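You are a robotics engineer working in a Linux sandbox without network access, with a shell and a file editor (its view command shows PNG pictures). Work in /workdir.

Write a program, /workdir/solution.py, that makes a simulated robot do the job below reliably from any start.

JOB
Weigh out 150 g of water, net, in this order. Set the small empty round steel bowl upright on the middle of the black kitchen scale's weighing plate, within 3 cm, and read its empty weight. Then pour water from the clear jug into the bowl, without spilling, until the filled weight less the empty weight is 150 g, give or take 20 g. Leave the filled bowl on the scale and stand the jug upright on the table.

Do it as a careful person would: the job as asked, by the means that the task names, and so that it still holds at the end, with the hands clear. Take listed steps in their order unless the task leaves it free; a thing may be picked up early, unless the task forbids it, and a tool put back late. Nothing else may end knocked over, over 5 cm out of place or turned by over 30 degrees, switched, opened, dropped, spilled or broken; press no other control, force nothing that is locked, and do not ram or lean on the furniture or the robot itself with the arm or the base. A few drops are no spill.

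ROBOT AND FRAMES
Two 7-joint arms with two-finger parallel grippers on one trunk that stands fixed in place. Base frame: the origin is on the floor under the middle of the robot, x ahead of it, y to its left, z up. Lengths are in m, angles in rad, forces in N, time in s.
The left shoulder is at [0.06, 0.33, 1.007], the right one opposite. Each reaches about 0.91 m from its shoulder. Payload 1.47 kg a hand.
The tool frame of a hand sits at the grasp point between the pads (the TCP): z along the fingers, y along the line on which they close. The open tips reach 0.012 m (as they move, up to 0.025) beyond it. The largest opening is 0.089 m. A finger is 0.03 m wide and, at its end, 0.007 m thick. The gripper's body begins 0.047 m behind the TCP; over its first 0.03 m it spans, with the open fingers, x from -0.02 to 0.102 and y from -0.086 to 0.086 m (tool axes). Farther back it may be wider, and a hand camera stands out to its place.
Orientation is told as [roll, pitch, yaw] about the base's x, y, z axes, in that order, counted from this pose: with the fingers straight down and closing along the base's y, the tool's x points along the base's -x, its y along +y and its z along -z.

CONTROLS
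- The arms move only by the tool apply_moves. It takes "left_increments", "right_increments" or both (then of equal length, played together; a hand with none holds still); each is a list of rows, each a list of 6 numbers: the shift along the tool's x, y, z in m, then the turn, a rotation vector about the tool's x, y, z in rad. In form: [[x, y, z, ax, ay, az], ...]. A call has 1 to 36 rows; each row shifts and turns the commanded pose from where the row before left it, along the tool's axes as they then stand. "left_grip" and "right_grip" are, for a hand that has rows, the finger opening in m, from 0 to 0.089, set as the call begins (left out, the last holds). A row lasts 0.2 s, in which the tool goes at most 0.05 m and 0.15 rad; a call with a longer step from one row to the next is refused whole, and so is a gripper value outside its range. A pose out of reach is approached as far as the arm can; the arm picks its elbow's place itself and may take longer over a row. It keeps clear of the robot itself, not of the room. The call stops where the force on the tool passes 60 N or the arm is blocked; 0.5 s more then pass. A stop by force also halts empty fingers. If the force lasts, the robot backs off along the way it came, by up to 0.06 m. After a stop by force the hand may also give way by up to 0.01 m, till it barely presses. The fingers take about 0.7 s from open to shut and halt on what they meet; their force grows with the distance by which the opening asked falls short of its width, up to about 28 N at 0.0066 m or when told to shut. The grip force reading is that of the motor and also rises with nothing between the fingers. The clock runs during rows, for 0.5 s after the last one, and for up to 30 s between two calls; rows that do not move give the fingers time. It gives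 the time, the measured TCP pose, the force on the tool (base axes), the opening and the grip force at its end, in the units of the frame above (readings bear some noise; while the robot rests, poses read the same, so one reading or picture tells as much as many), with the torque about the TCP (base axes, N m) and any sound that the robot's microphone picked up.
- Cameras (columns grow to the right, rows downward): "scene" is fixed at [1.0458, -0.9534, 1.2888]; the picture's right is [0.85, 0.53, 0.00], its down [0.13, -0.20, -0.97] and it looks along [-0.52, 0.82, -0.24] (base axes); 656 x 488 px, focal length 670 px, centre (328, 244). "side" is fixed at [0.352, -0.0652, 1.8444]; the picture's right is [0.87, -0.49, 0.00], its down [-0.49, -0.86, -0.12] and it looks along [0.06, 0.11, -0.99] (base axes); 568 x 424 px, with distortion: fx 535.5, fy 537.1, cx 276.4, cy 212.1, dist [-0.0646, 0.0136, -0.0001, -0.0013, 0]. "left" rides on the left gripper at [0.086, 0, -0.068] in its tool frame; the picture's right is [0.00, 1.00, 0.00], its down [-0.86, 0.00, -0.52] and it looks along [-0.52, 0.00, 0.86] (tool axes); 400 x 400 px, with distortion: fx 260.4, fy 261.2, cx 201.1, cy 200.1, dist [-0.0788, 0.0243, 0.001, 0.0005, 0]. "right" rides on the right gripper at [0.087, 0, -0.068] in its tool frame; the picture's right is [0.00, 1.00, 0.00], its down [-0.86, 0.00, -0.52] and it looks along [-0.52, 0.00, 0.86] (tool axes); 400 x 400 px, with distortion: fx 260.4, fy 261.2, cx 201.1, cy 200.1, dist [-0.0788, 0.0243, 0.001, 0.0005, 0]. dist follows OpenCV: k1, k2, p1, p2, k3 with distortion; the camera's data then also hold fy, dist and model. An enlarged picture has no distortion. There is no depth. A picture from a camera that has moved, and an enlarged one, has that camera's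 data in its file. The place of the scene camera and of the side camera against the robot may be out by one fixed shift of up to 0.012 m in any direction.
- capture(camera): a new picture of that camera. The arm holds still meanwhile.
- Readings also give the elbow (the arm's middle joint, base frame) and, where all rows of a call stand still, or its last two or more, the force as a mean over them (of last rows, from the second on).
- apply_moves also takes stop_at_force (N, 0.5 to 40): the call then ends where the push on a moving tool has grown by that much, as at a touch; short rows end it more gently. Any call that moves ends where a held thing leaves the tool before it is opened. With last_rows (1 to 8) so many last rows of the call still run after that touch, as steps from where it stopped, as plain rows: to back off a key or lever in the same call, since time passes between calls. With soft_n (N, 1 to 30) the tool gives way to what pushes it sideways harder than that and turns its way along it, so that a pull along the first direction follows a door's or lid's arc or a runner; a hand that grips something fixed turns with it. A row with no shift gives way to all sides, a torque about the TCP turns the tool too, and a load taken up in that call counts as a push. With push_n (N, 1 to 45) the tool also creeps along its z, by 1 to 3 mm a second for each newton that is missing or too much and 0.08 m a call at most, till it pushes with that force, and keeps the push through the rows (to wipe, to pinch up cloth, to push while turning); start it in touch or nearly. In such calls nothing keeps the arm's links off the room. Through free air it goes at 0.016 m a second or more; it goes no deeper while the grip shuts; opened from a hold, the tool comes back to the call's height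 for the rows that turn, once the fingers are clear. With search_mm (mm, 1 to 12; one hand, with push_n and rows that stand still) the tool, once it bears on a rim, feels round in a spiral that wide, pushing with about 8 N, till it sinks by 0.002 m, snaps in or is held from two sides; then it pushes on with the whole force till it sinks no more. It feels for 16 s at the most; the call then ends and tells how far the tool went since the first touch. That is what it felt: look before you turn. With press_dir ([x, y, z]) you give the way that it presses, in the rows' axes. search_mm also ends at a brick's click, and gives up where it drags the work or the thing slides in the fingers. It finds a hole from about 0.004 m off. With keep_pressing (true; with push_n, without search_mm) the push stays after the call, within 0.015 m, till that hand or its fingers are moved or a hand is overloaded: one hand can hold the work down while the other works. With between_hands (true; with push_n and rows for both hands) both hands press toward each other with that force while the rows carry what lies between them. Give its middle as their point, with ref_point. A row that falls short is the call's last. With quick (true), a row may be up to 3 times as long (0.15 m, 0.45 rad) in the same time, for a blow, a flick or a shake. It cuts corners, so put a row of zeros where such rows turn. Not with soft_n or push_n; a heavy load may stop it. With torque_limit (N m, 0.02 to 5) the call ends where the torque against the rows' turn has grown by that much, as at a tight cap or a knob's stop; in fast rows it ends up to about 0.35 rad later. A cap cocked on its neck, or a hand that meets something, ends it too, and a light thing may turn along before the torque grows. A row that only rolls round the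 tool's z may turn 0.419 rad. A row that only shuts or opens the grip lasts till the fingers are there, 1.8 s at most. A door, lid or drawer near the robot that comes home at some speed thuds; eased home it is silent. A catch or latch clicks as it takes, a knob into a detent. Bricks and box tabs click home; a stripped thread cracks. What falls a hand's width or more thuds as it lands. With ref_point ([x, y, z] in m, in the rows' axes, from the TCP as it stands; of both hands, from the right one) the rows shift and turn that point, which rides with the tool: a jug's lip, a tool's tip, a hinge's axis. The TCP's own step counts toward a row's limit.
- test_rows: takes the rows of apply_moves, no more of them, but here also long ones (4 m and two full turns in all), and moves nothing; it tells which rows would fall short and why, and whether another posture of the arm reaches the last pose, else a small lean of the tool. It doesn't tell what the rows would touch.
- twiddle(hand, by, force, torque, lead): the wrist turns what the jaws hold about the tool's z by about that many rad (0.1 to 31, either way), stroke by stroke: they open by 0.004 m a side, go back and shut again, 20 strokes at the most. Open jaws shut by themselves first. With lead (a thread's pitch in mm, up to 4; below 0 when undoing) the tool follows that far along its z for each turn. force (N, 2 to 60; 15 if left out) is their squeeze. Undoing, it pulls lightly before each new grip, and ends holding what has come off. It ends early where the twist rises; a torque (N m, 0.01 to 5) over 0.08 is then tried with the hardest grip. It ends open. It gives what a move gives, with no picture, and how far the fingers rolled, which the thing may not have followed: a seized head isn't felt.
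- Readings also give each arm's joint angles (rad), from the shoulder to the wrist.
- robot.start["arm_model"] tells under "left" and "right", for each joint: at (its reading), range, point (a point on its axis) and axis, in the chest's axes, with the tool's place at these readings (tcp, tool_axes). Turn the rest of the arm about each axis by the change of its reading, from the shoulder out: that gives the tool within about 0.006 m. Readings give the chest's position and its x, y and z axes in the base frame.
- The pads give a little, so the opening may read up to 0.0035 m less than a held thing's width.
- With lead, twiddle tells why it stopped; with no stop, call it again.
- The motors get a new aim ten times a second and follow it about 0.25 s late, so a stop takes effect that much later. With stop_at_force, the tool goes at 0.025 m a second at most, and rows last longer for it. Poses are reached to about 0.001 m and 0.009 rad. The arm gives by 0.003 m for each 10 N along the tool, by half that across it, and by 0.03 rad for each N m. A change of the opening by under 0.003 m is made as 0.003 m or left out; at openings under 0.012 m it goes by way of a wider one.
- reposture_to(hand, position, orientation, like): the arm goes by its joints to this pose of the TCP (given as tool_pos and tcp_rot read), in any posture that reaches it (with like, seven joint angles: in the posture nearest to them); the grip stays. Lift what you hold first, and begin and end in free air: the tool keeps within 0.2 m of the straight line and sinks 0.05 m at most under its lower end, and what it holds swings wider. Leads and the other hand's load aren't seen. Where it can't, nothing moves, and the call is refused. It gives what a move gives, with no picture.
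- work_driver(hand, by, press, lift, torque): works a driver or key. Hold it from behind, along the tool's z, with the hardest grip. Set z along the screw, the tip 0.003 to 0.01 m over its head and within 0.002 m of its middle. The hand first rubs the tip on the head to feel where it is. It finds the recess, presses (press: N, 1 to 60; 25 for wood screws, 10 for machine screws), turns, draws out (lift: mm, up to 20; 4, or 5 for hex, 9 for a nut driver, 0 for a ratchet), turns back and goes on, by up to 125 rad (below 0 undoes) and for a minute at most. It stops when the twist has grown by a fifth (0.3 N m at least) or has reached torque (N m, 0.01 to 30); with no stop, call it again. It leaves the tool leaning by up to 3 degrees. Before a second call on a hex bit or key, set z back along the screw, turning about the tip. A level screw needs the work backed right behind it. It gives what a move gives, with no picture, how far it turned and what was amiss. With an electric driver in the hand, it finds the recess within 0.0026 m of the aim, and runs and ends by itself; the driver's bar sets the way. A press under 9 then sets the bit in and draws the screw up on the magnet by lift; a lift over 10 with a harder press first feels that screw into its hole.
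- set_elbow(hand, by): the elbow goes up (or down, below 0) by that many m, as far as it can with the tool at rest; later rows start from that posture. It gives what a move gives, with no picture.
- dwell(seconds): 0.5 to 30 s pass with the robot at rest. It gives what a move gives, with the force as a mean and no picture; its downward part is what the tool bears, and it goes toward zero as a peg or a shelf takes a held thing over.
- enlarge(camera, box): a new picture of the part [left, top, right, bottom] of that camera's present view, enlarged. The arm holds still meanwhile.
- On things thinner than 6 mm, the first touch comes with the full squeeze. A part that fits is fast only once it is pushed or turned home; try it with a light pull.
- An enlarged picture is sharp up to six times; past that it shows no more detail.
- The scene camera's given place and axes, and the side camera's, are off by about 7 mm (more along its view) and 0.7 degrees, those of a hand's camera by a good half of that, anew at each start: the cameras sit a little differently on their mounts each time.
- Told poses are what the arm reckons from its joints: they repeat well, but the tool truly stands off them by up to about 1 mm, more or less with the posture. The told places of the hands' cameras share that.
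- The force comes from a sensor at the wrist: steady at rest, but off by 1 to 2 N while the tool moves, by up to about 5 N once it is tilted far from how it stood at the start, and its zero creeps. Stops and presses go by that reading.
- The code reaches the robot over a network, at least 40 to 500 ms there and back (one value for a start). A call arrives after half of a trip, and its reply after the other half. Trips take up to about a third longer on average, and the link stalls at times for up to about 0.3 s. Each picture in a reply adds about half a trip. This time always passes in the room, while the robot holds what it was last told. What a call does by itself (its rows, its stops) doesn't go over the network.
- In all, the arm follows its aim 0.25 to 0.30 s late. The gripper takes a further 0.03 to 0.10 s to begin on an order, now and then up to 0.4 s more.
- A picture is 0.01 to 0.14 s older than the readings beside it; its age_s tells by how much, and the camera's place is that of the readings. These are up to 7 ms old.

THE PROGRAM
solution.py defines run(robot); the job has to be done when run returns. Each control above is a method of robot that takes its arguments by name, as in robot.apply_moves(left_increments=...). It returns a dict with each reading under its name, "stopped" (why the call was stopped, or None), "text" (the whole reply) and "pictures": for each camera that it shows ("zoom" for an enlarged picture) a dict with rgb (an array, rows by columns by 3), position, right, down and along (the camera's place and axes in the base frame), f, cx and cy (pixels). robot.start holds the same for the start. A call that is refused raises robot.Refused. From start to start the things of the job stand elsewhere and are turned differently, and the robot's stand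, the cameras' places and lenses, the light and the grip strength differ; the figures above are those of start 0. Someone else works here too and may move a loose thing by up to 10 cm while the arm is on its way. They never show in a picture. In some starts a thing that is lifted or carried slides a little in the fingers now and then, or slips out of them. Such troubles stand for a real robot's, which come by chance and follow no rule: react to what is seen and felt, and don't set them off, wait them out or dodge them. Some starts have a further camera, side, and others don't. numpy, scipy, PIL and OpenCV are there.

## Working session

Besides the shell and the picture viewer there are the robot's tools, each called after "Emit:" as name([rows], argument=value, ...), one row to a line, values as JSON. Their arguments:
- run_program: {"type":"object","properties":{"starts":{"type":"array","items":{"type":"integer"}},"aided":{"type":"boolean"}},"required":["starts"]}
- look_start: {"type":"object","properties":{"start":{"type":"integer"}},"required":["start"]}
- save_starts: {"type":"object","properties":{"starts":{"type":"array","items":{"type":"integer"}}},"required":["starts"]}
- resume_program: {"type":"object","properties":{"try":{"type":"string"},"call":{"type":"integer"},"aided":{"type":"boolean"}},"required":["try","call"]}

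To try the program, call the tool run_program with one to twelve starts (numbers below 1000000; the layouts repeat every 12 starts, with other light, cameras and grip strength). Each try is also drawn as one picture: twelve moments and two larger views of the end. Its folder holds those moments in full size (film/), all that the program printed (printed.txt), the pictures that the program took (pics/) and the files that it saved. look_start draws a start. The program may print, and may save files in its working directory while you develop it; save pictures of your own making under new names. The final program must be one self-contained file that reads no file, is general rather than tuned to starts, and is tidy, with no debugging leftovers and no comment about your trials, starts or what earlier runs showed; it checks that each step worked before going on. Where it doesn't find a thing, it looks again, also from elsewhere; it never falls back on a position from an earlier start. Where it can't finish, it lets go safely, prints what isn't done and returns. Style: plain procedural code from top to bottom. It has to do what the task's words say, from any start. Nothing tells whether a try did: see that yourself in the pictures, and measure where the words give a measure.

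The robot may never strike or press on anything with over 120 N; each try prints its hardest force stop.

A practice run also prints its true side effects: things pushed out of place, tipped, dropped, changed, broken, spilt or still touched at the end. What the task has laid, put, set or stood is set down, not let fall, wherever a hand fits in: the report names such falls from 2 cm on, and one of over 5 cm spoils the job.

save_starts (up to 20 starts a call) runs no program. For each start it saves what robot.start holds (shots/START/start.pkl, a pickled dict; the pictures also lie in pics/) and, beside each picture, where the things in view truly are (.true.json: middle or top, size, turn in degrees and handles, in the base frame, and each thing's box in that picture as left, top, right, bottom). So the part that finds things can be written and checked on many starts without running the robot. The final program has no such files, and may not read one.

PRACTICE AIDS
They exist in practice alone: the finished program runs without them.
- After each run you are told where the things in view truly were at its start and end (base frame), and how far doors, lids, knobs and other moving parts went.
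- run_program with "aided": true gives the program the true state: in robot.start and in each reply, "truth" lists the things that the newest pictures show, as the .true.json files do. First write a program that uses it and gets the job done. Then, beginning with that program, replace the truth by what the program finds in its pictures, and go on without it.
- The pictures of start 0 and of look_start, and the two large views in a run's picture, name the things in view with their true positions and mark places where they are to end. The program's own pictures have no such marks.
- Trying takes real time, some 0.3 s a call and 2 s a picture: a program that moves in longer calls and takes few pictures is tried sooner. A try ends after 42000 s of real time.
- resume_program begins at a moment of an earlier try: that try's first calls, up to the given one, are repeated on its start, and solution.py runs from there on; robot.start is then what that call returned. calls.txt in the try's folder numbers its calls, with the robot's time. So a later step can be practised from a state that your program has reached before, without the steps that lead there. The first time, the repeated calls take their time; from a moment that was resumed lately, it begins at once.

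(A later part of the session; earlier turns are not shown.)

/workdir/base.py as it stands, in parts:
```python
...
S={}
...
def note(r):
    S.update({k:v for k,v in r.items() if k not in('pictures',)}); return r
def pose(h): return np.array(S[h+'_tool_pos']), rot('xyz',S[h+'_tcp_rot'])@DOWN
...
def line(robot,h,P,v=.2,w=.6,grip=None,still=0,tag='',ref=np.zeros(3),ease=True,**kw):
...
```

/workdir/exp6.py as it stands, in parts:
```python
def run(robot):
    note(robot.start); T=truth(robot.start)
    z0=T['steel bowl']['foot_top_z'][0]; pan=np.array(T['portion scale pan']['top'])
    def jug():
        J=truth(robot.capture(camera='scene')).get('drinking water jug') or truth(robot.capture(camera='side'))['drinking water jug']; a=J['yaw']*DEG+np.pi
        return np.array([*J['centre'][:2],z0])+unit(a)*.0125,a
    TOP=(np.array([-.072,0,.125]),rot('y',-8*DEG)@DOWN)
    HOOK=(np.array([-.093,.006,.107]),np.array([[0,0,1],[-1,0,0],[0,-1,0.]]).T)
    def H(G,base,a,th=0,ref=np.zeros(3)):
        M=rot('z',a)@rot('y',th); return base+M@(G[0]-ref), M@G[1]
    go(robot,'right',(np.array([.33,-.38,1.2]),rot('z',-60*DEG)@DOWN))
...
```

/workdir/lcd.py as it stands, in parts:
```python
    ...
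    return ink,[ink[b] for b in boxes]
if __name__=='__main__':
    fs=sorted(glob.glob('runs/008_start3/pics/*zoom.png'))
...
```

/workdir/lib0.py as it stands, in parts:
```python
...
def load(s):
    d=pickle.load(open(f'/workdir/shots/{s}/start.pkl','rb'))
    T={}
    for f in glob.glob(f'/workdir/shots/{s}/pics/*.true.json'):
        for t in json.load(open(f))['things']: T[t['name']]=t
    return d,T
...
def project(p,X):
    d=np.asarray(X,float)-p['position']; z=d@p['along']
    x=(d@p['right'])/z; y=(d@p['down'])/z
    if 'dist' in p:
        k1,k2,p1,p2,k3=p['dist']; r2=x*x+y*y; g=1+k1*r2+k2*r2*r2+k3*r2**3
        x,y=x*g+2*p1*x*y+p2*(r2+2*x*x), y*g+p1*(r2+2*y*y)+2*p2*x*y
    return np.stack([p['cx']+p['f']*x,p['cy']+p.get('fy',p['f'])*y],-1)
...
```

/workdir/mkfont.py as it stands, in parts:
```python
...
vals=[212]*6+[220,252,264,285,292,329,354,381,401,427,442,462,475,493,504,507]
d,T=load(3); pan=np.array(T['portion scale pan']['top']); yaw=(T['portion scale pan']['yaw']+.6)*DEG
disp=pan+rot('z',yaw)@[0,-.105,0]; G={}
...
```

View /workdir/v/a.png

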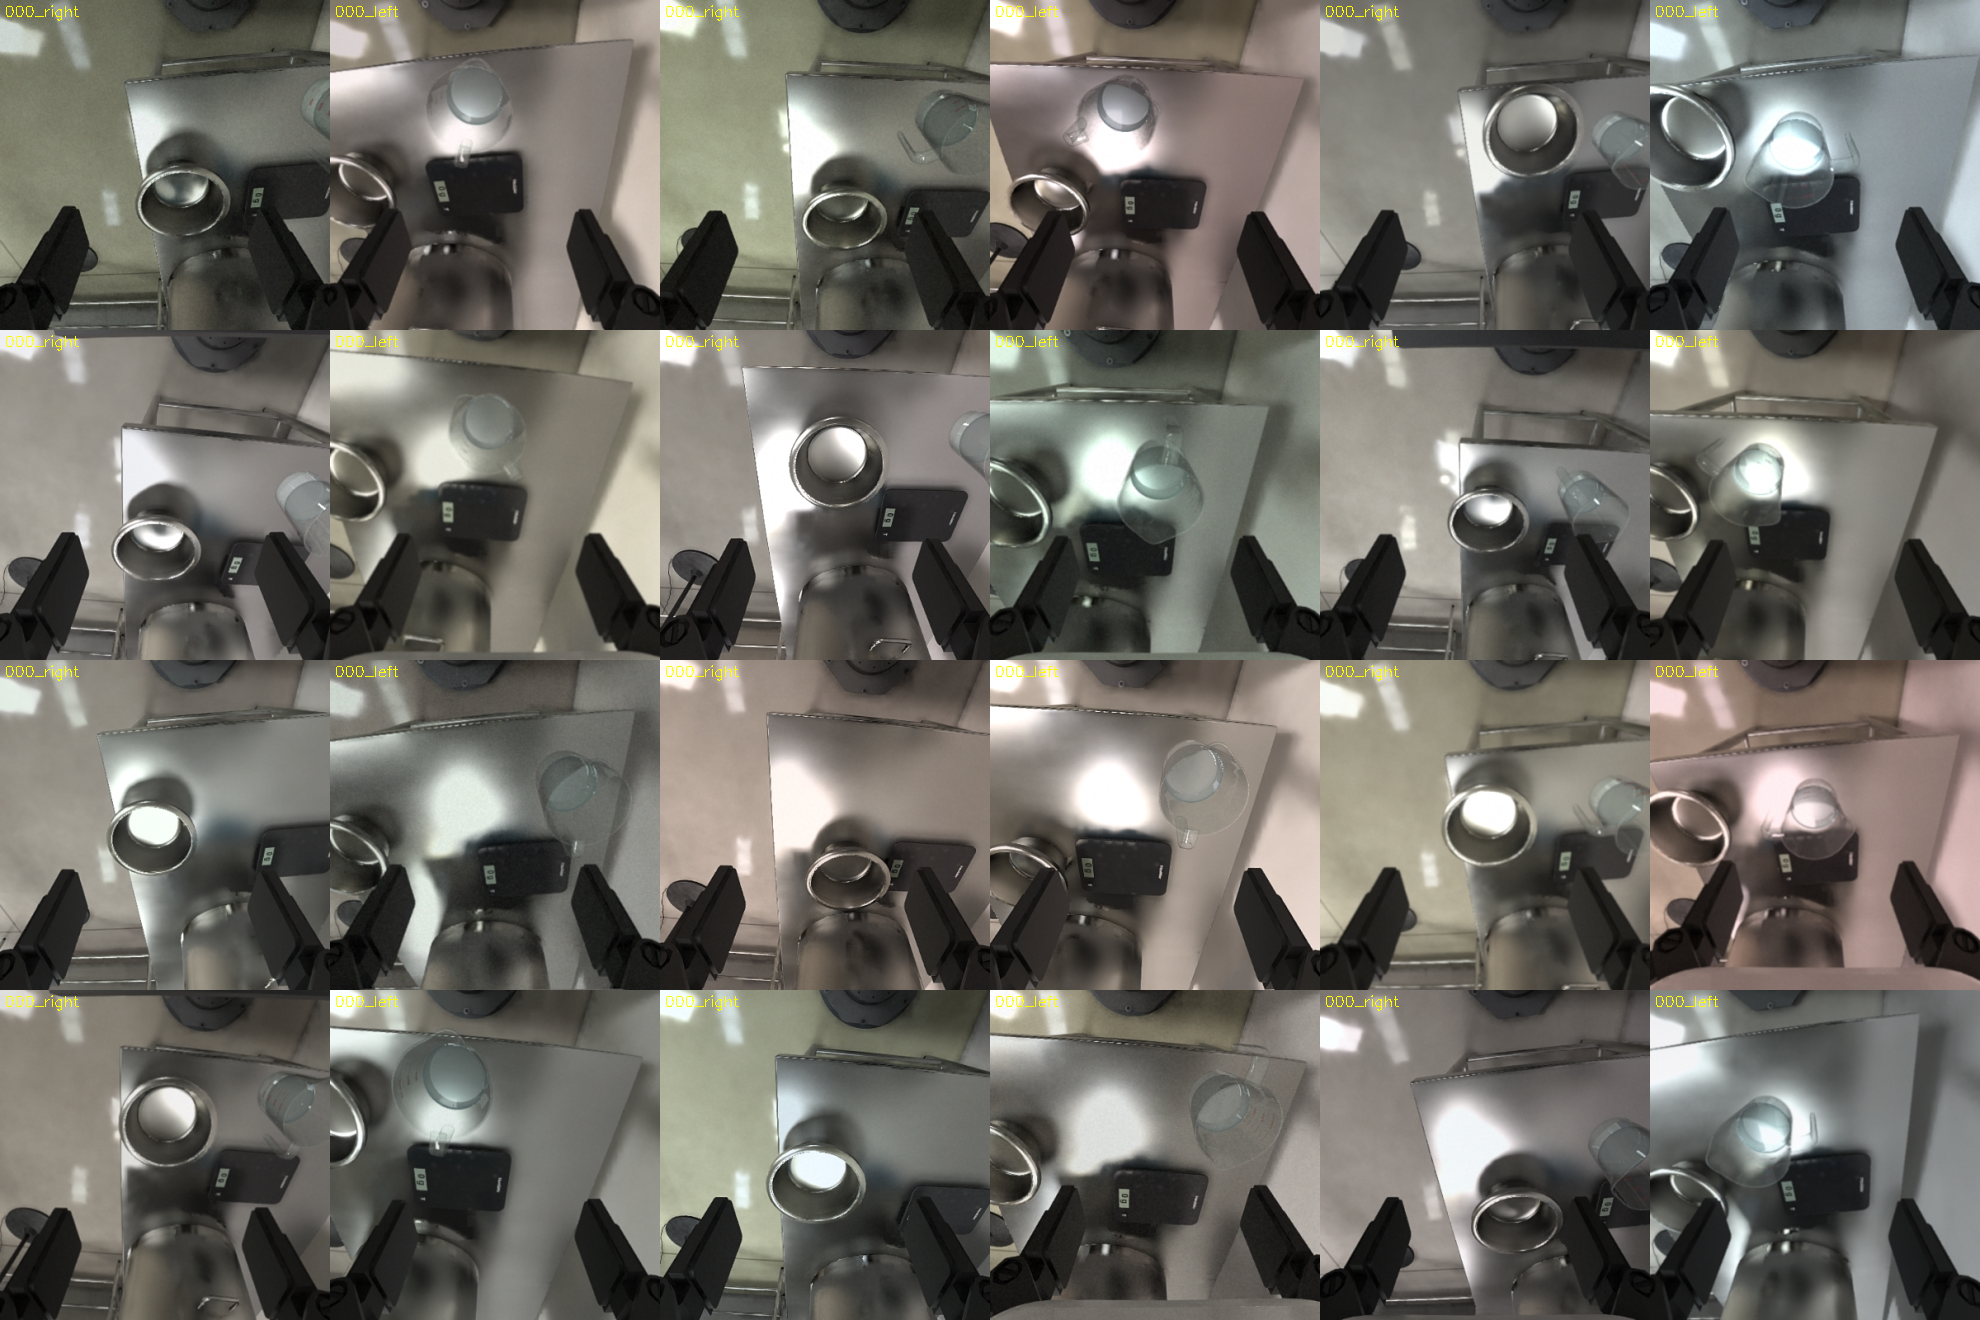

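View /workdir/v/b.png

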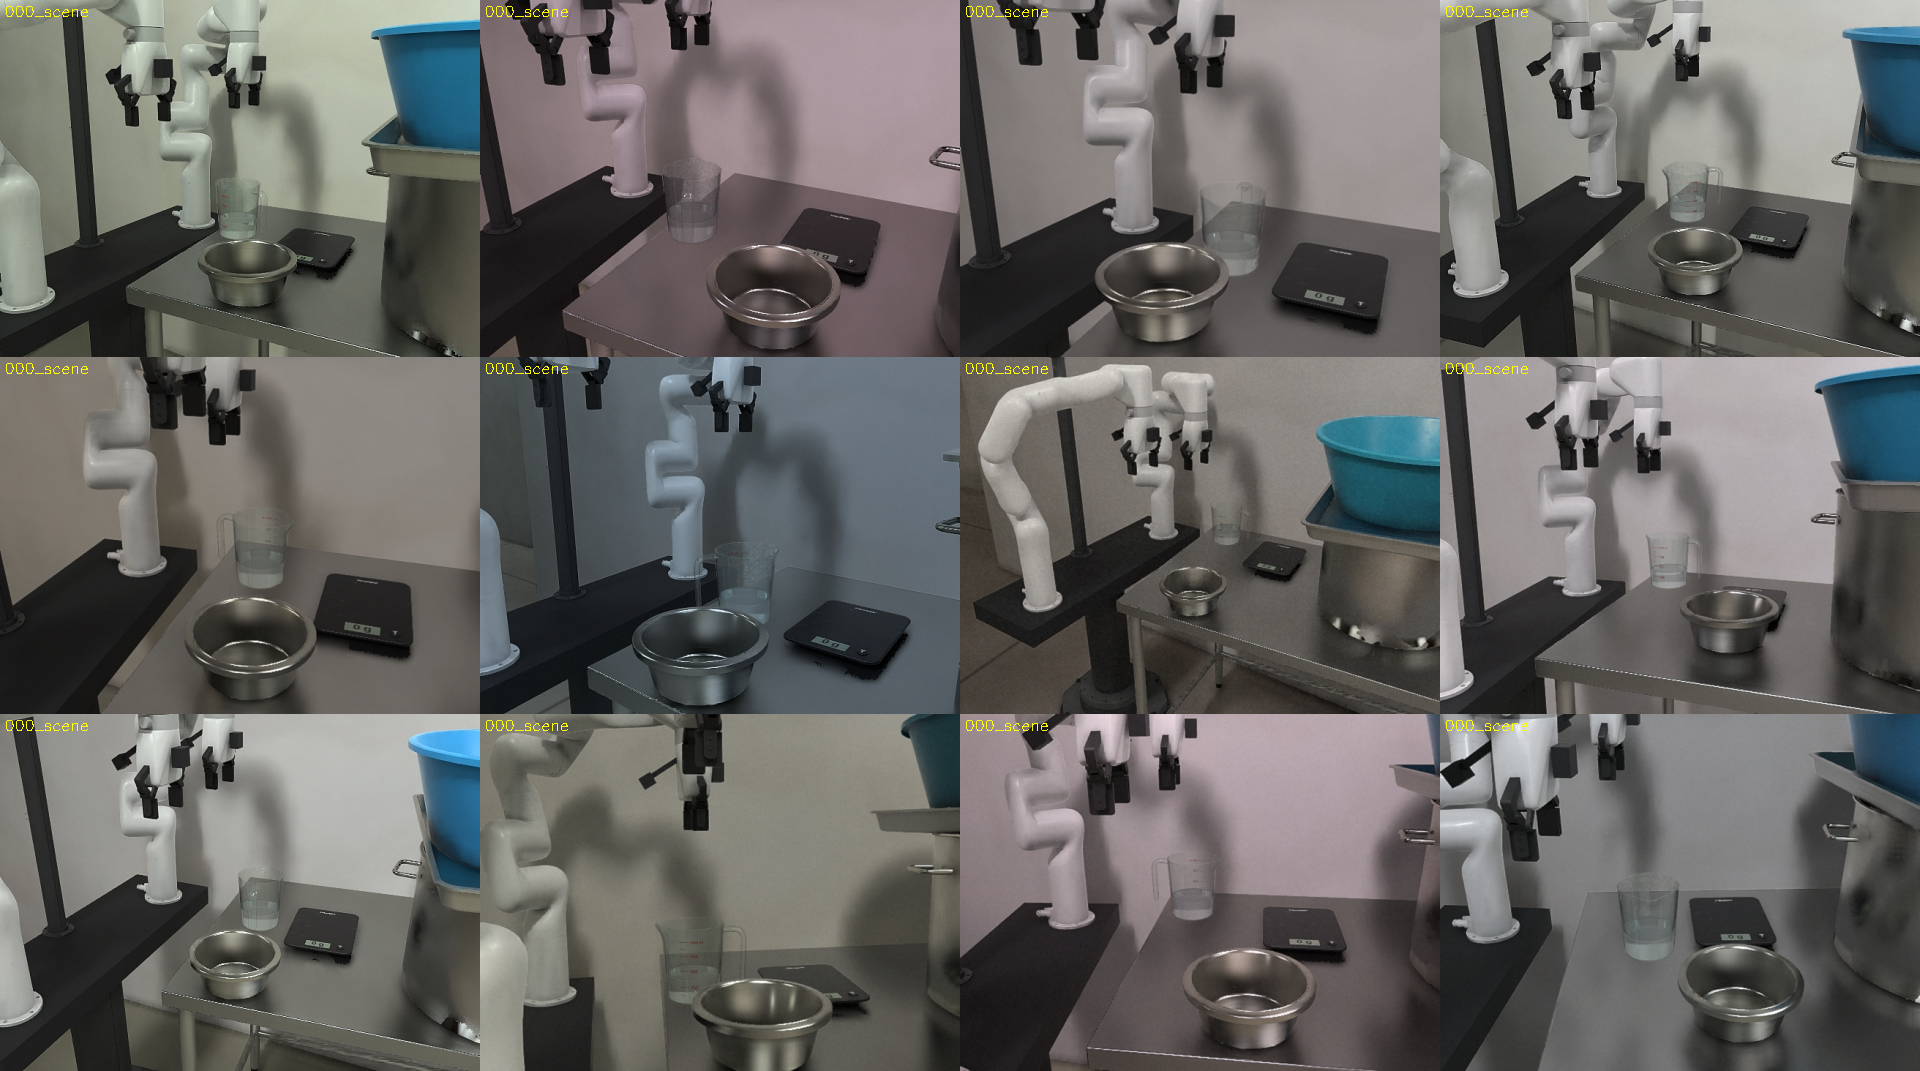

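```bash
cd /workdir && cat > vis.py <<'EOF'
import numpy as np, cv2, time
from scipy import ndimage
from lib0 import load, project, loadpic
DEG=np.pi/180; UP=np.array([0,0,1.])
def outline(corners,step=.008):
    corners=np.array(corners,float); out=[]
    for a,b in zip(corners,corners[1:]):
        pts=np.linspace(a,b,max(1,round(np.linalg.norm(b-a)/step))+1); out+=zip(pts,pts[1:])
    return out
def ring(r,z,a0=0,a1=360):
    return outline([(r*np.cos(a),r*np.sin(a),z) for a in np.arange(a0,a1+1,10)*DEG])
def pair(corners):
    return outline(corners)+outline(np.array(corners)*[1,-1,1])
def box(x,y0,y1,z,step):
    return outline([(-x,y0,z),(x,y0,z),(x,y1,z),(-x,y1,z),(-x,y0,z)],step)
BOWL=np.array(ring(.09,.074)+ring(.076,.079))
JUG=np.array(ring(.06,.145)+ring(.05,.002)+pair([(0,.05,0),(0,.06,.145)]))
SCALE=np.array(box(.085,-.128,.092,.016,.018)+box(.03,-.117,-.093,.018,.008))
def edges(p,sig=.8,k=3):
    g=cv2.GaussianBlur(p['rgb'].astype(np.float32).mean(2),(0,0),sig)
    gy,gx=np.gradient(g); z=(gx+1j*gy)**2; m=np.abs(z)
    z=z/(m+max(k*k*np.median(m),.3))
    return np.dstack([z.real,z.imag]).astype(np.float32)
def place(model,P,p,facing):
    P=np.atleast_2d(P); yaw=np.arctan2(P[:,1]-p['position'][1],P[:,0]-p['position'][0]) if facing else P[:,3]
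    w=(model[...,0]+1j*model[...,1])*(P[:,4]*np.exp(1j*yaw))[:,None,None]
    return np.stack([w.real,w.imag,model[...,2]*P[:,4,None,None]],-1)+P[:,None,None,:3]
def score(model,P,p,E,facing):
    out=[]
    for Q in np.array_split(P,len(P)//2000+1):
        uv=project(p,place(model,Q,p,facing)); t=(uv[:,:,1]-uv[:,:,0])@[1,1j]; t=(t/np.abs(t))**2
        z=cv2.remap(E,uv.mean(2).astype(np.float32),None,cv2.INTER_LINEAR)
        out.append(-(z[...,0]*t.real+z[...,1]*t.imag).mean(1))
    return np.concatenate(out)
def true(T):
    z0=T['steel bowl']['foot_top_z'][0]; J=T['drinking water jug']; a=J['yaw']*DEG+np.pi; S=T['portion scale pan']
    return {'bowl':np.array([*T['steel bowl']['centre'][:2],z0,0,1]),'jug':np.array([J['centre'][0]+.0125*np.cos(a),J['centre'][1]+.0125*np.sin(a),z0,a,1]),'scale':np.array([*S['top'][:2],z0,S['yaw']*DEG,1])}
def draw(p,model,P,facing,im=None,k=2,col=(0,0,255)):
    if im is None: im=cv2.resize(p['rgb'][...,::-1],None,fx=k,fy=k,interpolation=cv2.INTER_CUBIC)
    for a,b in (project(p,place(model,P,p,facing))[0]+.5)*k-.5:
        a,b=a*.7+b*.3,a*.3+b*.7
        cv2.line(im,tuple((a*16).astype(int)),tuple((b*16).astype(int)),col,1,cv2.LINE_AA,4)
    return im
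STARTS=list(range(32))+[1000,1001,5002,70003,123456,999999,500001,31337]
if __name__=='__main__':
  for s in STARTS:
    d,T=load(s); T=true(T); t0=time.time(); line=''
    for name,model,facing,yaws in (('bowl',BOWL,1,[0]),('jug',JUG,1,[0]),('scale',SCALE,0,np.arange(-8,9,8)*DEG)):
        G=np.stack(np.meshgrid(np.arange(.28,.82,.005),np.arange(-.42,.42,.005),[.82],yaws,[1],indexing='ij'),-1)[:,:,0,:,0]
        tot=0; per=[]
        for cam,tol in (('left',3),('right',3),('scene',9)):
            p=d['pictures'][cam]; E=cv2.GaussianBlur(edges(p),(0,0),1)
            sc=score(model,G.reshape(-1,5),p,E,facing).reshape(G.shape[:3])
            sc=ndimage.maximum_filter(sc,(tol,tol,1)); per.append(sc); tot=tot+sc
        dist=np.linalg.norm(G[...,:2]-T[name][:2],axis=-1)
        if name=='jug': tot[np.linalg.norm(G[...,:2]-T['bowl'][:2],axis=-1)<.14]=0
        i=np.unravel_index(np.where(dist<.02,tot,-1).argmax(),tot.shape); j=np.unravel_index(np.where(dist>.03,tot,-1).argmax(),tot.shape)
        line+=f" | {name} {dist[i]*1000:3.0f} {tot[i]:.2f} ({' '.join('%.2f'%x[i] for x in per)}) vs {tot[j]:.2f} @{dist[j]*1000:3.0f}"
    print(s,line,'%.1f'%(time.time()-t0),flush=True)
EOF
python3 vis.py
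```

```text
0  | bowl   4 1.16 (0.24 0.41 0.51) vs 0.93 @ 32 | jug   3 0.74 (0.25 0.09 0.39) vs 0.62 @ 30 | scale   8 1.23 (0.52 0.34 0.37) vs 0.65 @ 33 8.2
1  | bowl  11 1.22 (0.38 0.46 0.39) vs 0.82 @ 32 | jug   8 1.01 (0.33 0.34 0.34) vs 0.77 @ 30 | scale  12 1.13 (0.45 0.40 0.27) vs 0.86 @ 32 8.1
2  | bowl   4 1.19 (0.33 0.44 0.42) vs 1.00 @ 30 | jug   3 1.05 (0.46 0.26 0.34) vs 0.64 @ 33 | scale   6 1.39 (0.43 0.45 0.51) vs 0.90 @ 34 8.7
3  | bowl   8 1.35 (0.34 0.50 0.51) vs 1.10 @ 30 | jug   6 0.80 (0.20 0.26 0.34) vs 0.52 @ 40 | scale   2 1.30 (0.43 0.36 0.51) vs 0.80 @ 30 8.2
4  | bowl   9 1.20 (0.31 0.49 0.39) vs 0.94 @ 30 | jug   3 0.92 (0.31 0.22 0.39) vs 0.53 @ 33 | scale   9 1.71 (0.44 0.58 0.69) vs 1.15 @ 31 7.7
5  | bowl   4 1.30 (0.33 0.54 0.43) vs 0.92 @ 30 | jug   3 1.06 (0.41 0.35 0.29) vs 0.64 @ 71 | scale  15 1.39 (0.43 0.44 0.52) vs 1.04 @ 31 7.7
6  | bowl   6 1.12 (0.19 0.52 0.41) vs 0.88 @ 33 | jug  15 0.47 (0.17 0.00 0.30) vs 0.40 @433 | scale  17 1.31 (0.38 0.44 0.49) vs 0.86 @ 32 8.5
7  | bowl  14 0.80 (0.20 0.44 0.16) vs 0.73 @283 | jug   7 0.49 (0.29 0.00 0.20) vs 0.51 @398 | scale  11 1.26 (0.43 0.45 0.38) vs 0.94 @ 30 8.0
8  | bowl  11 1.46 (0.44 0.57 0.45) vs 1.15 @ 32 | jug   7 1.04 (0.39 0.21 0.44) vs 0.62 @ 45 | scale  19 1.54 (0.48 0.46 0.60) vs 1.15 @ 33 8.9
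9  | bowl   6 1.19 (0.25 0.46 0.48) vs 0.89 @ 30 | jug   7 0.94 (0.32 0.32 0.29) vs 0.59 @ 32 | scale   8 1.28 (0.43 0.54 0.31) vs 0.84 @197 7.5
10  | bowl  14 1.15 (0.27 0.47 0.40) vs 0.93 @ 31 | jug  12 0.56 (0.18 -0.00 0.38) vs 0.48 @ 30 | scale  19 0.94 (0.37 0.16 0.41) vs 0.72 @ 33 7.9
11  | bowl  19 0.94 (0.18 0.40 0.36) vs 0.77 @ 33 | jug   3 0.91 (0.38 0.27 0.26) vs 0.68 @ 45 | scale   8 1.24 (0.48 0.33 0.42) vs 0.87 @ 34 8.2
12  | bowl  18 0.99 (0.20 0.43 0.37) vs 0.81 @ 32 | jug   5 0.66 (0.29 0.17 0.19) vs 0.55 @ 31 | scale   7 1.21 (0.50 0.49 0.23) vs 0.75 @ 47 8.2
13  | bowl  18 1.16 (0.33 0.37 0.46) vs 1.07 @ 32 | jug   8 0.74 (0.26 0.17 0.31) vs 0.53 @ 32 | scale  17 1.01 (0.41 0.12 0.48) vs 0.95 @ 30 8.9
14  | bowl   6 1.25 (0.36 0.46 0.43) vs 0.92 @ 31 | jug   6 1.10 (0.41 0.37 0.32) vs 0.58 @ 31 | scale  11 1.39 (0.43 0.45 0.51) vs 1.03 @ 31 7.5
15  | bowl  10 1.32 (0.36 0.46 0.51) vs 1.07 @ 30 | jug  12 0.97 (0.37 0.31 0.29) vs 0.63 @ 47 | scale   7 1.33 (0.44 0.42 0.47) vs 0.98 @ 31 8.2
16  | bowl  14 1.23 (0.38 0.44 0.41) vs 1.02 @ 30 | jug  14 0.64 (0.25 0.09 0.31) vs 0.49 @ 32 | scale  11 1.50 (0.45 0.51 0.54) vs 0.91 @ 35 8.6
17  | bowl  18 1.29 (0.30 0.54 0.44) vs 1.07 @ 30 | jug   7 1.14 (0.40 0.31 0.43) vs 0.71 @ 31 | scale  15 1.41 (0.38 0.41 0.63) vs 0.91 @ 32 9.1
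18  | bowl  10 1.19 (0.33 0.50 0.37) vs 0.81 @ 30 | jug  10 0.60 (0.26 -0.00 0.34) vs 0.55 @485 | scale  16 1.42 (0.43 0.40 0.60) vs 1.06 @ 31 8.6
19  | bowl   9 1.19 (0.36 0.49 0.34) vs 0.94 @ 30 | jug   3 0.70 (0.25 0.05 0.40) vs 0.54 @ 38 | scale  11 1.15 (0.48 0.40 0.26) vs 0.86 @ 30 8.3
20  | bowl  14 1.27 (0.34 0.50 0.43) vs 0.96 @ 32 | jug  10 0.71 (0.38 0.17 0.16) vs 0.47 @118 | scale  14 1.12 (0.44 0.28 0.40) vs 0.79 @ 30 8.9
21  | bowl  15 1.22 (0.35 0.44 0.43) vs 0.99 @ 30 | jug   9 0.65 (0.13 0.20 0.32) vs 0.61 @134 | scale   8 1.26 (0.40 0.46 0.39) vs 0.87 @ 33 8.1
22  | bowl  12 1.16 (0.24 0.57 0.35) vs 0.95 @ 32 | jug  14 0.68 (0.26 0.07 0.35) vs 0.51 @272 | scale  14 1.24 (0.37 0.33 0.54) vs 0.99 @ 31 8.5
23  | bowl  15 1.22 (0.35 0.42 0.44) vs 0.98 @ 30 | jug   4 1.17 (0.43 0.26 0.48) vs 0.69 @ 42 | scale   4 1.44 (0.43 0.37 0.64) vs 0.96 @ 33 8.4
24  | bowl  18 0.94 (0.25 0.44 0.24) vs 0.80 @ 33 | jug   3 0.56 (0.24 0.18 0.14) vs 0.45 @367 | scale   7 0.98 (0.42 0.43 0.13) vs 0.59 @117 8.8
25  | bowl  17 1.17 (0.34 0.48 0.35) vs 1.12 @ 32 | jug  11 1.07 (0.33 0.35 0.39) vs 0.73 @ 30 | scale  16 1.26 (0.30 0.44 0.52) vs 1.33 @ 31 8.0
26  | bowl   6 1.20 (0.27 0.51 0.42) vs 0.91 @ 30 | jug   3 1.04 (0.42 0.30 0.32) vs 0.56 @ 43 | scale   6 1.18 (0.37 0.26 0.55) vs 0.88 @ 31 8.6
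27  | bowl  10 1.00 (0.21 0.45 0.35) vs 0.79 @ 32 | jug   6 1.07 (0.47 0.25 0.35) vs 0.56 @ 31 | scale   4 1.34 (0.40 0.38 0.55) vs 0.90 @ 31 8.6
28  | bowl  12 1.25 (0.33 0.55 0.37) vs 0.89 @ 30 | jug  14 0.78 (0.32 0.12 0.34) vs 0.46 @ 31 | scale  17 1.39 (0.45 0.43 0.51) vs 0.88 @ 30 8.5
29  | bowl  14 1.30 (0.28 0.52 0.49) vs 0.85 @ 30 | jug   3 0.95 (0.41 0.37 0.18) vs 0.57 @ 74 | scale  14 1.17 (0.43 0.35 0.39) vs 0.81 @ 32 8.2
30  | bowl  12 1.27 (0.28 0.53 0.46) vs 1.03 @ 30 | jug   6 0.69 (0.28 0.02 0.38) vs 0.58 @358 | scale  17 1.41 (0.39 0.41 0.61) vs 1.17 @ 32 8.9
31  | bowl  10 1.10 (0.39 0.43 0.28) vs 0.89 @ 31 | jug   8 0.72 (0.21 0.01 0.50) vs 0.61 @ 54 | scale  12 1.18 (0.47 0.36 0.34) vs 0.78 @ 31 8.2
1000  | bowl  14 1.22 (0.38 0.50 0.35) vs 0.91 @ 32 | jug   7 0.64 (0.29 0.09 0.26) vs 0.47 @184 | scale   7 1.31 (0.48 0.45 0.38) vs 0.95 @ 35 8.6
1001  | bowl   2 1.19 (0.25 0.50 0.44) vs 0.88 @ 30 | jug   4 1.22 (0.48 0.48 0.26) vs 0.66 @ 33 | scale   4 1.39 (0.40 0.42 0.57) vs 0.95 @ 30 8.8
5002  | bowl   7 1.20 (0.30 0.42 0.47) vs 0.94 @ 31 | jug  11 0.50 (0.22 0.00 0.28) vs 0.49 @131 | scale  19 1.26 (0.43 0.36 0.47) vs 1.10 @ 33 8.5
70003  | bowl   7 1.10 (0.22 0.45 0.43) vs 0.85 @ 31 | jug   3 0.55 (0.20 0.06 0.29) vs 0.41 @254 | scale   6 0.94 (0.36 0.37 0.20) vs 0.61 @ 30 8.6
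123456  | bowl   3 1.23 (0.26 0.46 0.50) vs 1.00 @ 32 | jug   9 0.86 (0.18 0.35 0.34) vs 0.57 @ 37 | scale  12 1.20 (0.48 0.53 0.19) vs 0.70 @ 34 8.2
999999  | bowl   7 1.32 (0.27 0.56 0.50) vs 1.04 @ 30 | jug  15 0.83 (0.18 0.29 0.36) vs 0.53 @ 32 | scale  16 1.37 (0.38 0.41 0.58) vs 1.11 @ 31 8.2
500001  | bowl  12 1.33 (0.33 0.48 0.52) vs 0.99 @ 30 | jug   5 0.70 (0.14 0.31 0.25) vs 0.54 @ 31 | scale  10 1.39 (0.41 0.44 0.54) vs 1.01 @ 30 8.8
31337  | bowl   8 1.16 (0.29 0.46 0.41) vs 0.95 @ 30 | jug   8 1.15 (0.35 0.37 0.44) vs 0.59 @ 32 | scale  15 1.32 (0.38 0.37 0.58) vs 0.88 @ 30 9.0
```

```bash
cd /workdir && mkdir -p src && cat > src/a_head.py <<'EOF'
"""Weigh out 150 g of water: bowl onto the scale, read it, pour from the jug, stand the jug back.

A pose is (position, rotation matrix) of a tool.  A place is [x, y, z, yaw, size] of a thing:
the middle of its foot, its heading, and its size as a multiple of the shapes drawn below.
"""
import itertools

import cv2
import numpy as np
from scipy import ndimage
from scipy.spatial.transform import Rotation

NET, TOLERANCE = 150, 20            # g

DEG = np.pi / 180
UP = np.array([0., 0., 1.])
DOWN = np.diag([-1., 1., -1.])      # tool axes with the fingers straight down
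SIDE = {"left": 1, "right": -1}
SHOULDER = {hand: np.array([.06, .33 * side, 1.007]) for hand, side in SIDE.items()}
WRIST_REACH = .64
WIDE = .089
SHUT_TIPS = .025                    # how far the shut fingers reach beyond the TCP
HAND = np.array([*itertools.product((-.015, .015), (-.035, .035), (-.01, .024)),
                 *itertools.product((-.035, .035), (-.075, 0, .075), (-.04, -.09, -.15)),
                 *itertools.product((.07, .12), (-.02, .02), (-.05, -.1)),
                 *itertools.product((-.05, .05), (-.05, .05), (-.2, -.28))])

TABLE_GUESS = .82                   # only where looking and feeling for the table begin
BOWL_RADIUS, BOWL_HEIGHT = .09, .081
SCALE_HEIGHT = .018
DISPLAY = np.array([0, -.105, SCALE_HEIGHT])    # from the foot of the plate's middle
LIP = np.array([.074, 0, .145])                 # the jug's x runs from its handle to its spout

state = {}                          # the robot's latest readings
places = {}                         # where each thing was last seen


# ---------------------------------------------------------------- geometry

def rot(axes, angles):
    return Rotation.from_euler(axes, angles).as_matrix()


def bearing(vector):
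    return np.arctan2(vector[1], vector[0])


def wrap(angle):
    return (angle + np.pi) % (2 * np.pi) - np.pi


def apart(a, b):
    """Level distance between points or places."""
    return np.linalg.norm(a[..., :2] - b[..., :2], axis=-1)


def point_on(place, point):
    return place[:3] + place[4] * np.asarray(point) @ rot("z", place[3]).T


def shifted(pose, up=0., back=0.):
    return pose[0] + up * UP - back * pose[1][:, 2], pose[1]


def pose_in(readings, hand):
    return np.array(readings[hand + "_tool_pos"]), rot("xyz", readings[hand + "_tcp_rot"]) @ DOWN


def project(picture, points):
    rays = points - picture["position"]
    depth = np.maximum(rays @ picture["along"], .01)
    x, y = rays @ picture["right"] / depth, rays @ picture["down"] / depth
    if "dist" in picture:
        k1, k2, p1, p2, k3 = picture["dist"]
        r2 = x * x + y * y
        gain = 1 + r2 * (k1 + r2 * (k2 + r2 * k3))
        x, y = (x * gain + 2 * p1 * x * y + p2 * (r2 + 2 * x * x),
                y * gain + 2 * p2 * x * y + p1 * (r2 + 2 * y * y))
    return np.stack([picture["cx"] + picture["f"] * x,
                     picture["cy"] + picture.get("fy", picture["f"]) * y], -1)


# ---------------------------------------------------------------- moving

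def wrist_turn(hand, pose):
    """About the angle of the arm's last joint, for a pose with the fingers downward."""
    return wrap(SIDE[hand] * (bearing(pose[1][:, 0]) - bearing(pose[0] - SHOULDER[hand])))


def spin_between(hand, start, goal):
    """The turn about the vertical, the long way round where the wrist's stop lies between."""
    if max(start[1][2, 2], goal[1][2, 2]) > -.7:
        return 0.
    by_wrist = SIDE[hand] * (wrist_turn(hand, goal) - state[hand + "_joint angles"][6])
    rough = by_wrist + bearing(goal[0] - SHOULDER[hand]) - bearing(start[0] - SHOULDER[hand])
    return rough + wrap(bearing(goal[1][:, 0]) - bearing(start[1][:, 0]) - rough)


def move(robot, hand, goal, speed=.2, turn=.65, about=(0, 0, 0), rest=0, **options):
    """Go to a pose, the tool's point `about` in a straight line.  Tells whether it got there."""
    start = position, axes = pose_in(state, hand)
    spin = spin_between(hand, start, goal)
    lean = Rotation.from_matrix(axes.T @ rot("z", -spin) @ goal[1]).as_rotvec()
    first, last = position + axes @ about, goal[0] + goal[1] @ about
    angle = abs(spin) + np.linalg.norm(lean)
    way = np.linalg.norm(last - first) + angle * np.linalg.norm(about)
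    steps = np.convolve(np.ones(int(max(way / speed, angle / turn) / .2) + 1), np.ones(3))
    rows = []
    for t in np.cumsum(steps) / steps.sum():
        new_axes = rot("z", t * spin) @ start[1] @ Rotation.from_rotvec(t * lean).as_matrix()
        new_position = first + t * (last - first) - new_axes @ about
        rows.append(np.r_[axes.T @ (new_position - position),
                          Rotation.from_matrix(axes.T @ new_axes).as_rotvec()].tolist())
        position, axes = new_position, new_axes
    rows += [[0.] * 6] * rest
    for i in range(0, len(rows), 36):
        state.update(robot.apply_moves(**{hand + "_increments": rows[i:i + 36]}, **options))
        if state["stopped"]:
            return False
    position, axes = pose_in(state, hand)
    return (np.linalg.norm(position - goal[0]) < .008
            and Rotation.from_matrix(axes.T @ goal[1]).magnitude() < 4 * DEG)


def grip(robot, hand, opening):
    """Set the fingers and give the opening that they reached."""
    state.update(robot.apply_moves(**{hand + "_increments": [[0.] * 6], hand + "_grip": opening}))
    return state[hand + "_finger_gap"]


def holding(hand):
    return state[hand + "_finger_gap"] > .004 and state[hand + "_grasp_force"] > 8


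def rise(robot, hand, height):
    """Go straight up to this height, if the hand is lower."""
    pose = pose_in(state, hand)
    if pose[0][2] < height - .005:
        move(robot, hand, shifted(pose, up=height - pose[0][2]), speed=.15)


def lower_to_touch(robot, hand, depth, force):
    """Sink until the hand, or what it holds, bears on something.  Tells whether it does."""
    move(robot, hand, shifted(pose_in(state, hand), up=-depth), speed=.012, stop_at_force=force)
    return bool(state["stopped"])


def travel(robot, hand, goal):
    """Take an empty hand to a pose, over the top of the things on the table."""
    clear = TABLE_GUESS + .23
    rise(robot, hand, clear)
    above = shifted(goal, up=max(0, clear - goal[0][2]))
    return move(robot, hand, above) and (goal[0][2] >= clear or move(robot, hand, goal, speed=.15))


def stand_by(robot, hand, view=0):
    """Take a hand out of the way to where its camera overlooks the table; other views are nearer."""
    x, y, z, pitch, yaw = {"left": [(.34, .17, 1.19, 0, 0), (.46, .17, 1.2, 8, 10), (.42, .04, 1.15, -5, 25)],
                           "right": [(.36, -.35, 1.2, -12, 58), (.46, -.2, 1.2, 0, 65), (.42, -.3, 1.12, -12, 50)]}[hand][view]
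    travel(robot, hand, (np.array([x, y, z]), rot("yz", [pitch * DEG, yaw * DEG]) @ DOWN))
    if state[hand + "_finger_gap"] < WIDE - .005:
        grip(robot, hand, WIDE)


EOF
cat > src/c_plan.py <<'EOF'
# ---------------------------------------------------------------- planning

POSTS = {"bowl": [(0, 0, BOWL_HEIGHT, BOWL_RADIUS)],
         "jug": [(0, 0, .145, .06), (.055, 0, .145, .02), (-.08, 0, .145, .022)],
         "scale": [(x, y, SCALE_HEIGHT, .045) for x in (-.05, 0, .05) for y in (-.093, -.043, .007, .057)]}


def posts(*things):
    """The things as upright cylinders, a row of [x, y, top, radius] for each."""
    return np.array([[*point_on(places[thing], post[:3]), post[3] * places[thing][4]]
                     for thing in things for post in POSTS[thing]])


def clearance(points, obstacles):
    points = points[..., None, :]
    return np.maximum(apart(points, obstacles) - obstacles[:, 3], points[..., 2] - obstacles[:, 2]).min(-1)


def strain(hand, pose, obstacles):
    """Grows as a pose nears the arm's limits, an obstacle, or what stands behind the scale."""
    position, axes = pose
    points = position + HAND @ axes.T
    wrist = position - .247 * axes[:, 2] - SHOULDER[hand]
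    along = wrist @ axes[:, 2]
    stretch = np.hypot(along, np.sqrt(wrist @ wrist - along ** 2) - .076)
    margins = np.array([WRIST_REACH - stretch, clearance(points, obstacles).min(),
                        places["scale"][0] + .12 - points[:, 0].max(),
                        .2 * (160 * DEG - abs(wrist_turn(hand, pose)))])
    return np.exp(-margins / .02).sum()


def route(start, goal, obstacles, load):
    """A short level way [start, via, goal] on which the load's posts keep off the obstacles."""
    low, high = np.minimum(start, goal) - .05, np.maximum(start, goal) + .05
    vias = np.array(list(itertools.product(*(np.arange(a, b, .01) for a, b in zip(low, high)))))
    ways = np.concatenate([np.linspace(start, vias, 20), np.linspace(vias, goal, 20)])
    gaps = np.min([apart(ways + part[:2] - start, post) - part[3] - post[3]
                   for part in load for post in obstacles], 0)
    cost = (apart(ways[1:], ways[:-1]) * (1 + 20 * np.exp(-gaps[1:] / .01))).sum(0)
    return [start, vias[cost.argmin()], goal]


def rim_pose(bowl, side, flip, lean):
    """The pose that pinches the bowl's rim on that side, the fingers along its sloping wall."""
    return (bowl[:3] + bowl[4] * rot("z", side) @ [RIMR, 0, RIMZ],
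            rot("zxyz", [flip, lean, RIMLEAN * DEG, side]) @ DOWN)
RIMR,RIMZ,RIMLEAN=.081,.076,15


def plan_bowl(way):
    """The hand and the hold on the rim that suit the whole way best."""
    obstacles = posts("jug")
    stops = [np.r_[xy, places["bowl"][2:]] for a, b in zip(way, way[1:]) for xy in np.linspace(a, b, 4)]
    options = list(itertools.product(SIDE, np.arange(90, 300, 10) * DEG, (-90 * DEG, 90 * DEG), (0, -18 * DEG, 18 * DEG)))
    costs = []
    for hand, *hold in options:
        poses = [rim_pose(stop, *hold) for stop in stops]
        poses += [shifted(poses[0], up=.14), shifted(poses[-1], up=.14)]
        costs.append(max(strain(hand, pose, obstacles) for pose in poses) + .3 * abs(hold[2]))
    hand, *hold = options[np.argmin(costs)]
    LOG('plan',hand,np.round(np.array(hold)/DEG),round(min(costs),2),np.round(way,3).tolist())
    return hand, hold


EOF
cat > t.py <<'EOF'
import time
LOG=print
exec(open('src/a_head.py').read()+open('src/c_plan.py').read())
from vis import true,load
for s in range(12):
    places.update(true(load(s)[1])); t=time.time()
    way=route(places['bowl'][:2],places['scale'][:2],posts('jug'),posts('bowl')); plan_bowl(way)
print(time.time()-t)
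rng=np.random.default_rng(0)
for i in range(60):
    s=i%12; places.update(true(load(s)[1])); n=rng.choice(['bowl','jug']); a=rng.uniform(0,7)
    places[n][:2]+=.1*np.array([np.cos(a),np.sin(a)])
    o=posts(*[k for k in places if k!=n]); 
    if min((apart(p,o)-o[:,3]-p[3]).min() for p in posts(n))<0: continue
    out=[]; LOG=lambda *a:out.append(a)
    way=route(places['bowl'][:2],places['scale'][:2],posts('jug'),posts('bowl')); plan_bowl(way)
    o=posts('jug'); print(s,n,*out[0][1:4],'gap at pan %.3f'%((apart(places['scale'],o)-o[:,3]).min()-.09))
EOF
python3 t.py
```

```text
Traceback (most recent call last):
  File "/workdir/t.py", line 7, in <module>
    way=route(places['bowl'][:2],places['scale'][:2],posts('jug'),posts('bowl')); plan_bowl(way)
                                                                                  ~~~~~~~~~^^^^^
  File "<string>", line 221, in plan_bowl
  File "<string>", line 210, in rim_pose
  File "<string>", line 41, in rot
  File "scipy/spatial/transform/_rotation.pyx", line 1413, in scipy.spatial.transform._rotation.Rotation.from_euler
ValueError: Expected axis specification to be a non-empty string of upto 3 characters, got zxyz
```

```bash
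cd /workdir && sed -i 's/rot("zxyz", \[flip, lean, RIMLEAN \* DEG, side\]) @ DOWN/rot("z", side) @ rot("zxy", [flip, lean, RIMLEAN * DEG]) @ DOWN/' src/c_plan.py && python3 t.py
```

```text
plan right [230. -90.   0.] 0.2 [[0.562, -0.163], [0.612, 0.087], [0.582, 0.127]]
plan left [120.  90.   0.] 0.1 [[0.637, -0.142], [0.657, -0.012], [0.681, 0.15]]
plan right [240. -90.   0.] 0.22 [[0.429, -0.094], [0.649, -0.064], [0.629, 0.156]]
plan right [220. -90.   0.] 0.07 [[0.581, -0.273], [0.681, -0.023], [0.701, 0.043]]
plan left [210. -90.   0.] 0.04 [[0.463, -0.089], [0.603, 0.091], [0.634, 0.154]]
plan right [240. -90.   0.] 0.16 [[0.541, -0.253], [0.681, -0.113], [0.679, 0.041]]
plan left [220. -90.  18.] 0.25 [[0.561, -0.165], [0.641, 0.195], [0.641, 0.247]]
plan right [210. -90.   0.] 0.02 [[0.624, -0.151], [0.634, -0.001], [0.64, 0.084]]
plan right [240. -90.   0.] 0.64 [[0.522, -0.128], [0.692, 0.062], [0.648, 0.18]]
plan right [230. -90.   0.] 0.11 [[0.411, -0.21], [0.601, -0.06], [0.59, 0.041]]
plan right [220. -90.   0.] 0.1 [[0.526, -0.224], [0.596, -0.044], [0.663, 0.13]]
plan left [110.  90. -18.] 0.86 [[0.649, -0.062], [0.693, 0.158], [0.643, 0.272]]
0.17216897010803223
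0 jug right [210. -90.   0.] 0.02 gap at pan 0.074
1 jug right [250. -90.  18.] 0.73 gap at pan 0.045
2 bowl right [240. -90.   0.] 0.37 gap at pan 0.037
3 bowl right [220. -90.   0.] 0.07 gap at pan 0.065
4 jug right [230. -90.   0.] 0.37 gap at pan 0.032
5 jug right [230. -90.   0.] 0.06 gap at pan 0.146
8 bowl right [250. -90.  18.] 0.63 gap at pan 0.024
11 bowl left [120. -90.  18.] 1.48 gap at pan 0.063
0 bowl right [230. -90.   0.] 0.2 gap at pan 0.032
1 bowl right [190.  90. -18.] 0.22 gap at pan 0.145
2 bowl right [230. -90. -18.] 0.47 gap at pan 0.037
3 bowl right [220. -90.   0.] 0.07 gap at pan 0.065
4 bowl left [220. -90.   0.] 0.02 gap at pan 0.068
6 jug left [230. -90.  18.] 0.65 gap at pan 0.042
7 jug right [220. -90.   0.] 0.04 gap at pan 0.068
8 jug left [230. -90.  18.] 0.17 gap at pan 0.113
10 jug left [130. -90.   0.] 0.03 gap at pan 0.178
11 jug left [120.  90.   0.] 0.18 gap at pan 0.078
0 bowl right [220. -90.   0.] 0.39 gap at pan 0.032
1 bowl right [190.  90. -18.] 0.22 gap at pan 0.145
3 bowl right [220. -90.   0.] 0.07 gap at pan 0.065
4 jug left [200. -90.   0.] 0.0 gap at pan 0.160
5 jug right [220. -90.   0.] 0.04 gap at pan 0.144
6 bowl left [210. -90.   0.] 0.07 gap at pan 0.045
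7 jug right [220. -90.   0.] 0.03 gap at pan 0.086
8 bowl right [240. -90.   0.] 0.48 gap at pan 0.024
9 bowl right [230. -90.   0.] 0.11 gap at pan 0.042
10 bowl right [220. -90.   0.] 0.1 gap at pan 0.105
11 bowl left [150.  90.   0.] 0.54 gap at pan 0.063
1 bowl right [240. -90.  18.] 0.24 gap at pan 0.145
2 jug left [220. -90.   0.] 0.05 gap at pan 0.045
4 jug left [200. -90.   0.] 0.01 gap at pan 0.101
5 bowl right [240. -90.   0.] 0.16 gap at pan 0.055
6 jug left [180. -90.   0.] 0.09 gap at pan 0.127
7 jug right [230. -90.   0.] 0.05 gap at pan 0.053
9 bowl right [240. -90.   0.] 0.11 gap at pan 0.042
10 jug right [220. -90.   0.] 0.11 gap at pan 0.122
11 bowl left [140.  90. -18.] 0.7 gap at pan 0.063
0 bowl right [220. -90.   0.] 0.39 gap at pan 0.032
1 bowl right [240. -90.  18.] 0.24 gap at pan 0.145
2 bowl right [240. -90.   0.] 0.38 gap at pan 0.037
3 bowl right [220. -90.   0.] 0.07 gap at pan 0.065
4 jug left [210. -90.   0.] 0.01 gap at pan 0.165
6 bowl left [110.  90.   0.] 0.23 gap at pan 0.045
7 bowl right [200. -90.   0.] 0.03 gap at pan 0.085
8 bowl right [250. -90.  18.] 0.74 gap at pan 0.024
9 bowl right [230. -90.   0.] 0.11 gap at pan 0.042
10 jug right [220.  90.   0.] 0.1 gap at pan 0.088
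11 jug right [260. -90.  18.] 2.03 gap at pan 0.093
```

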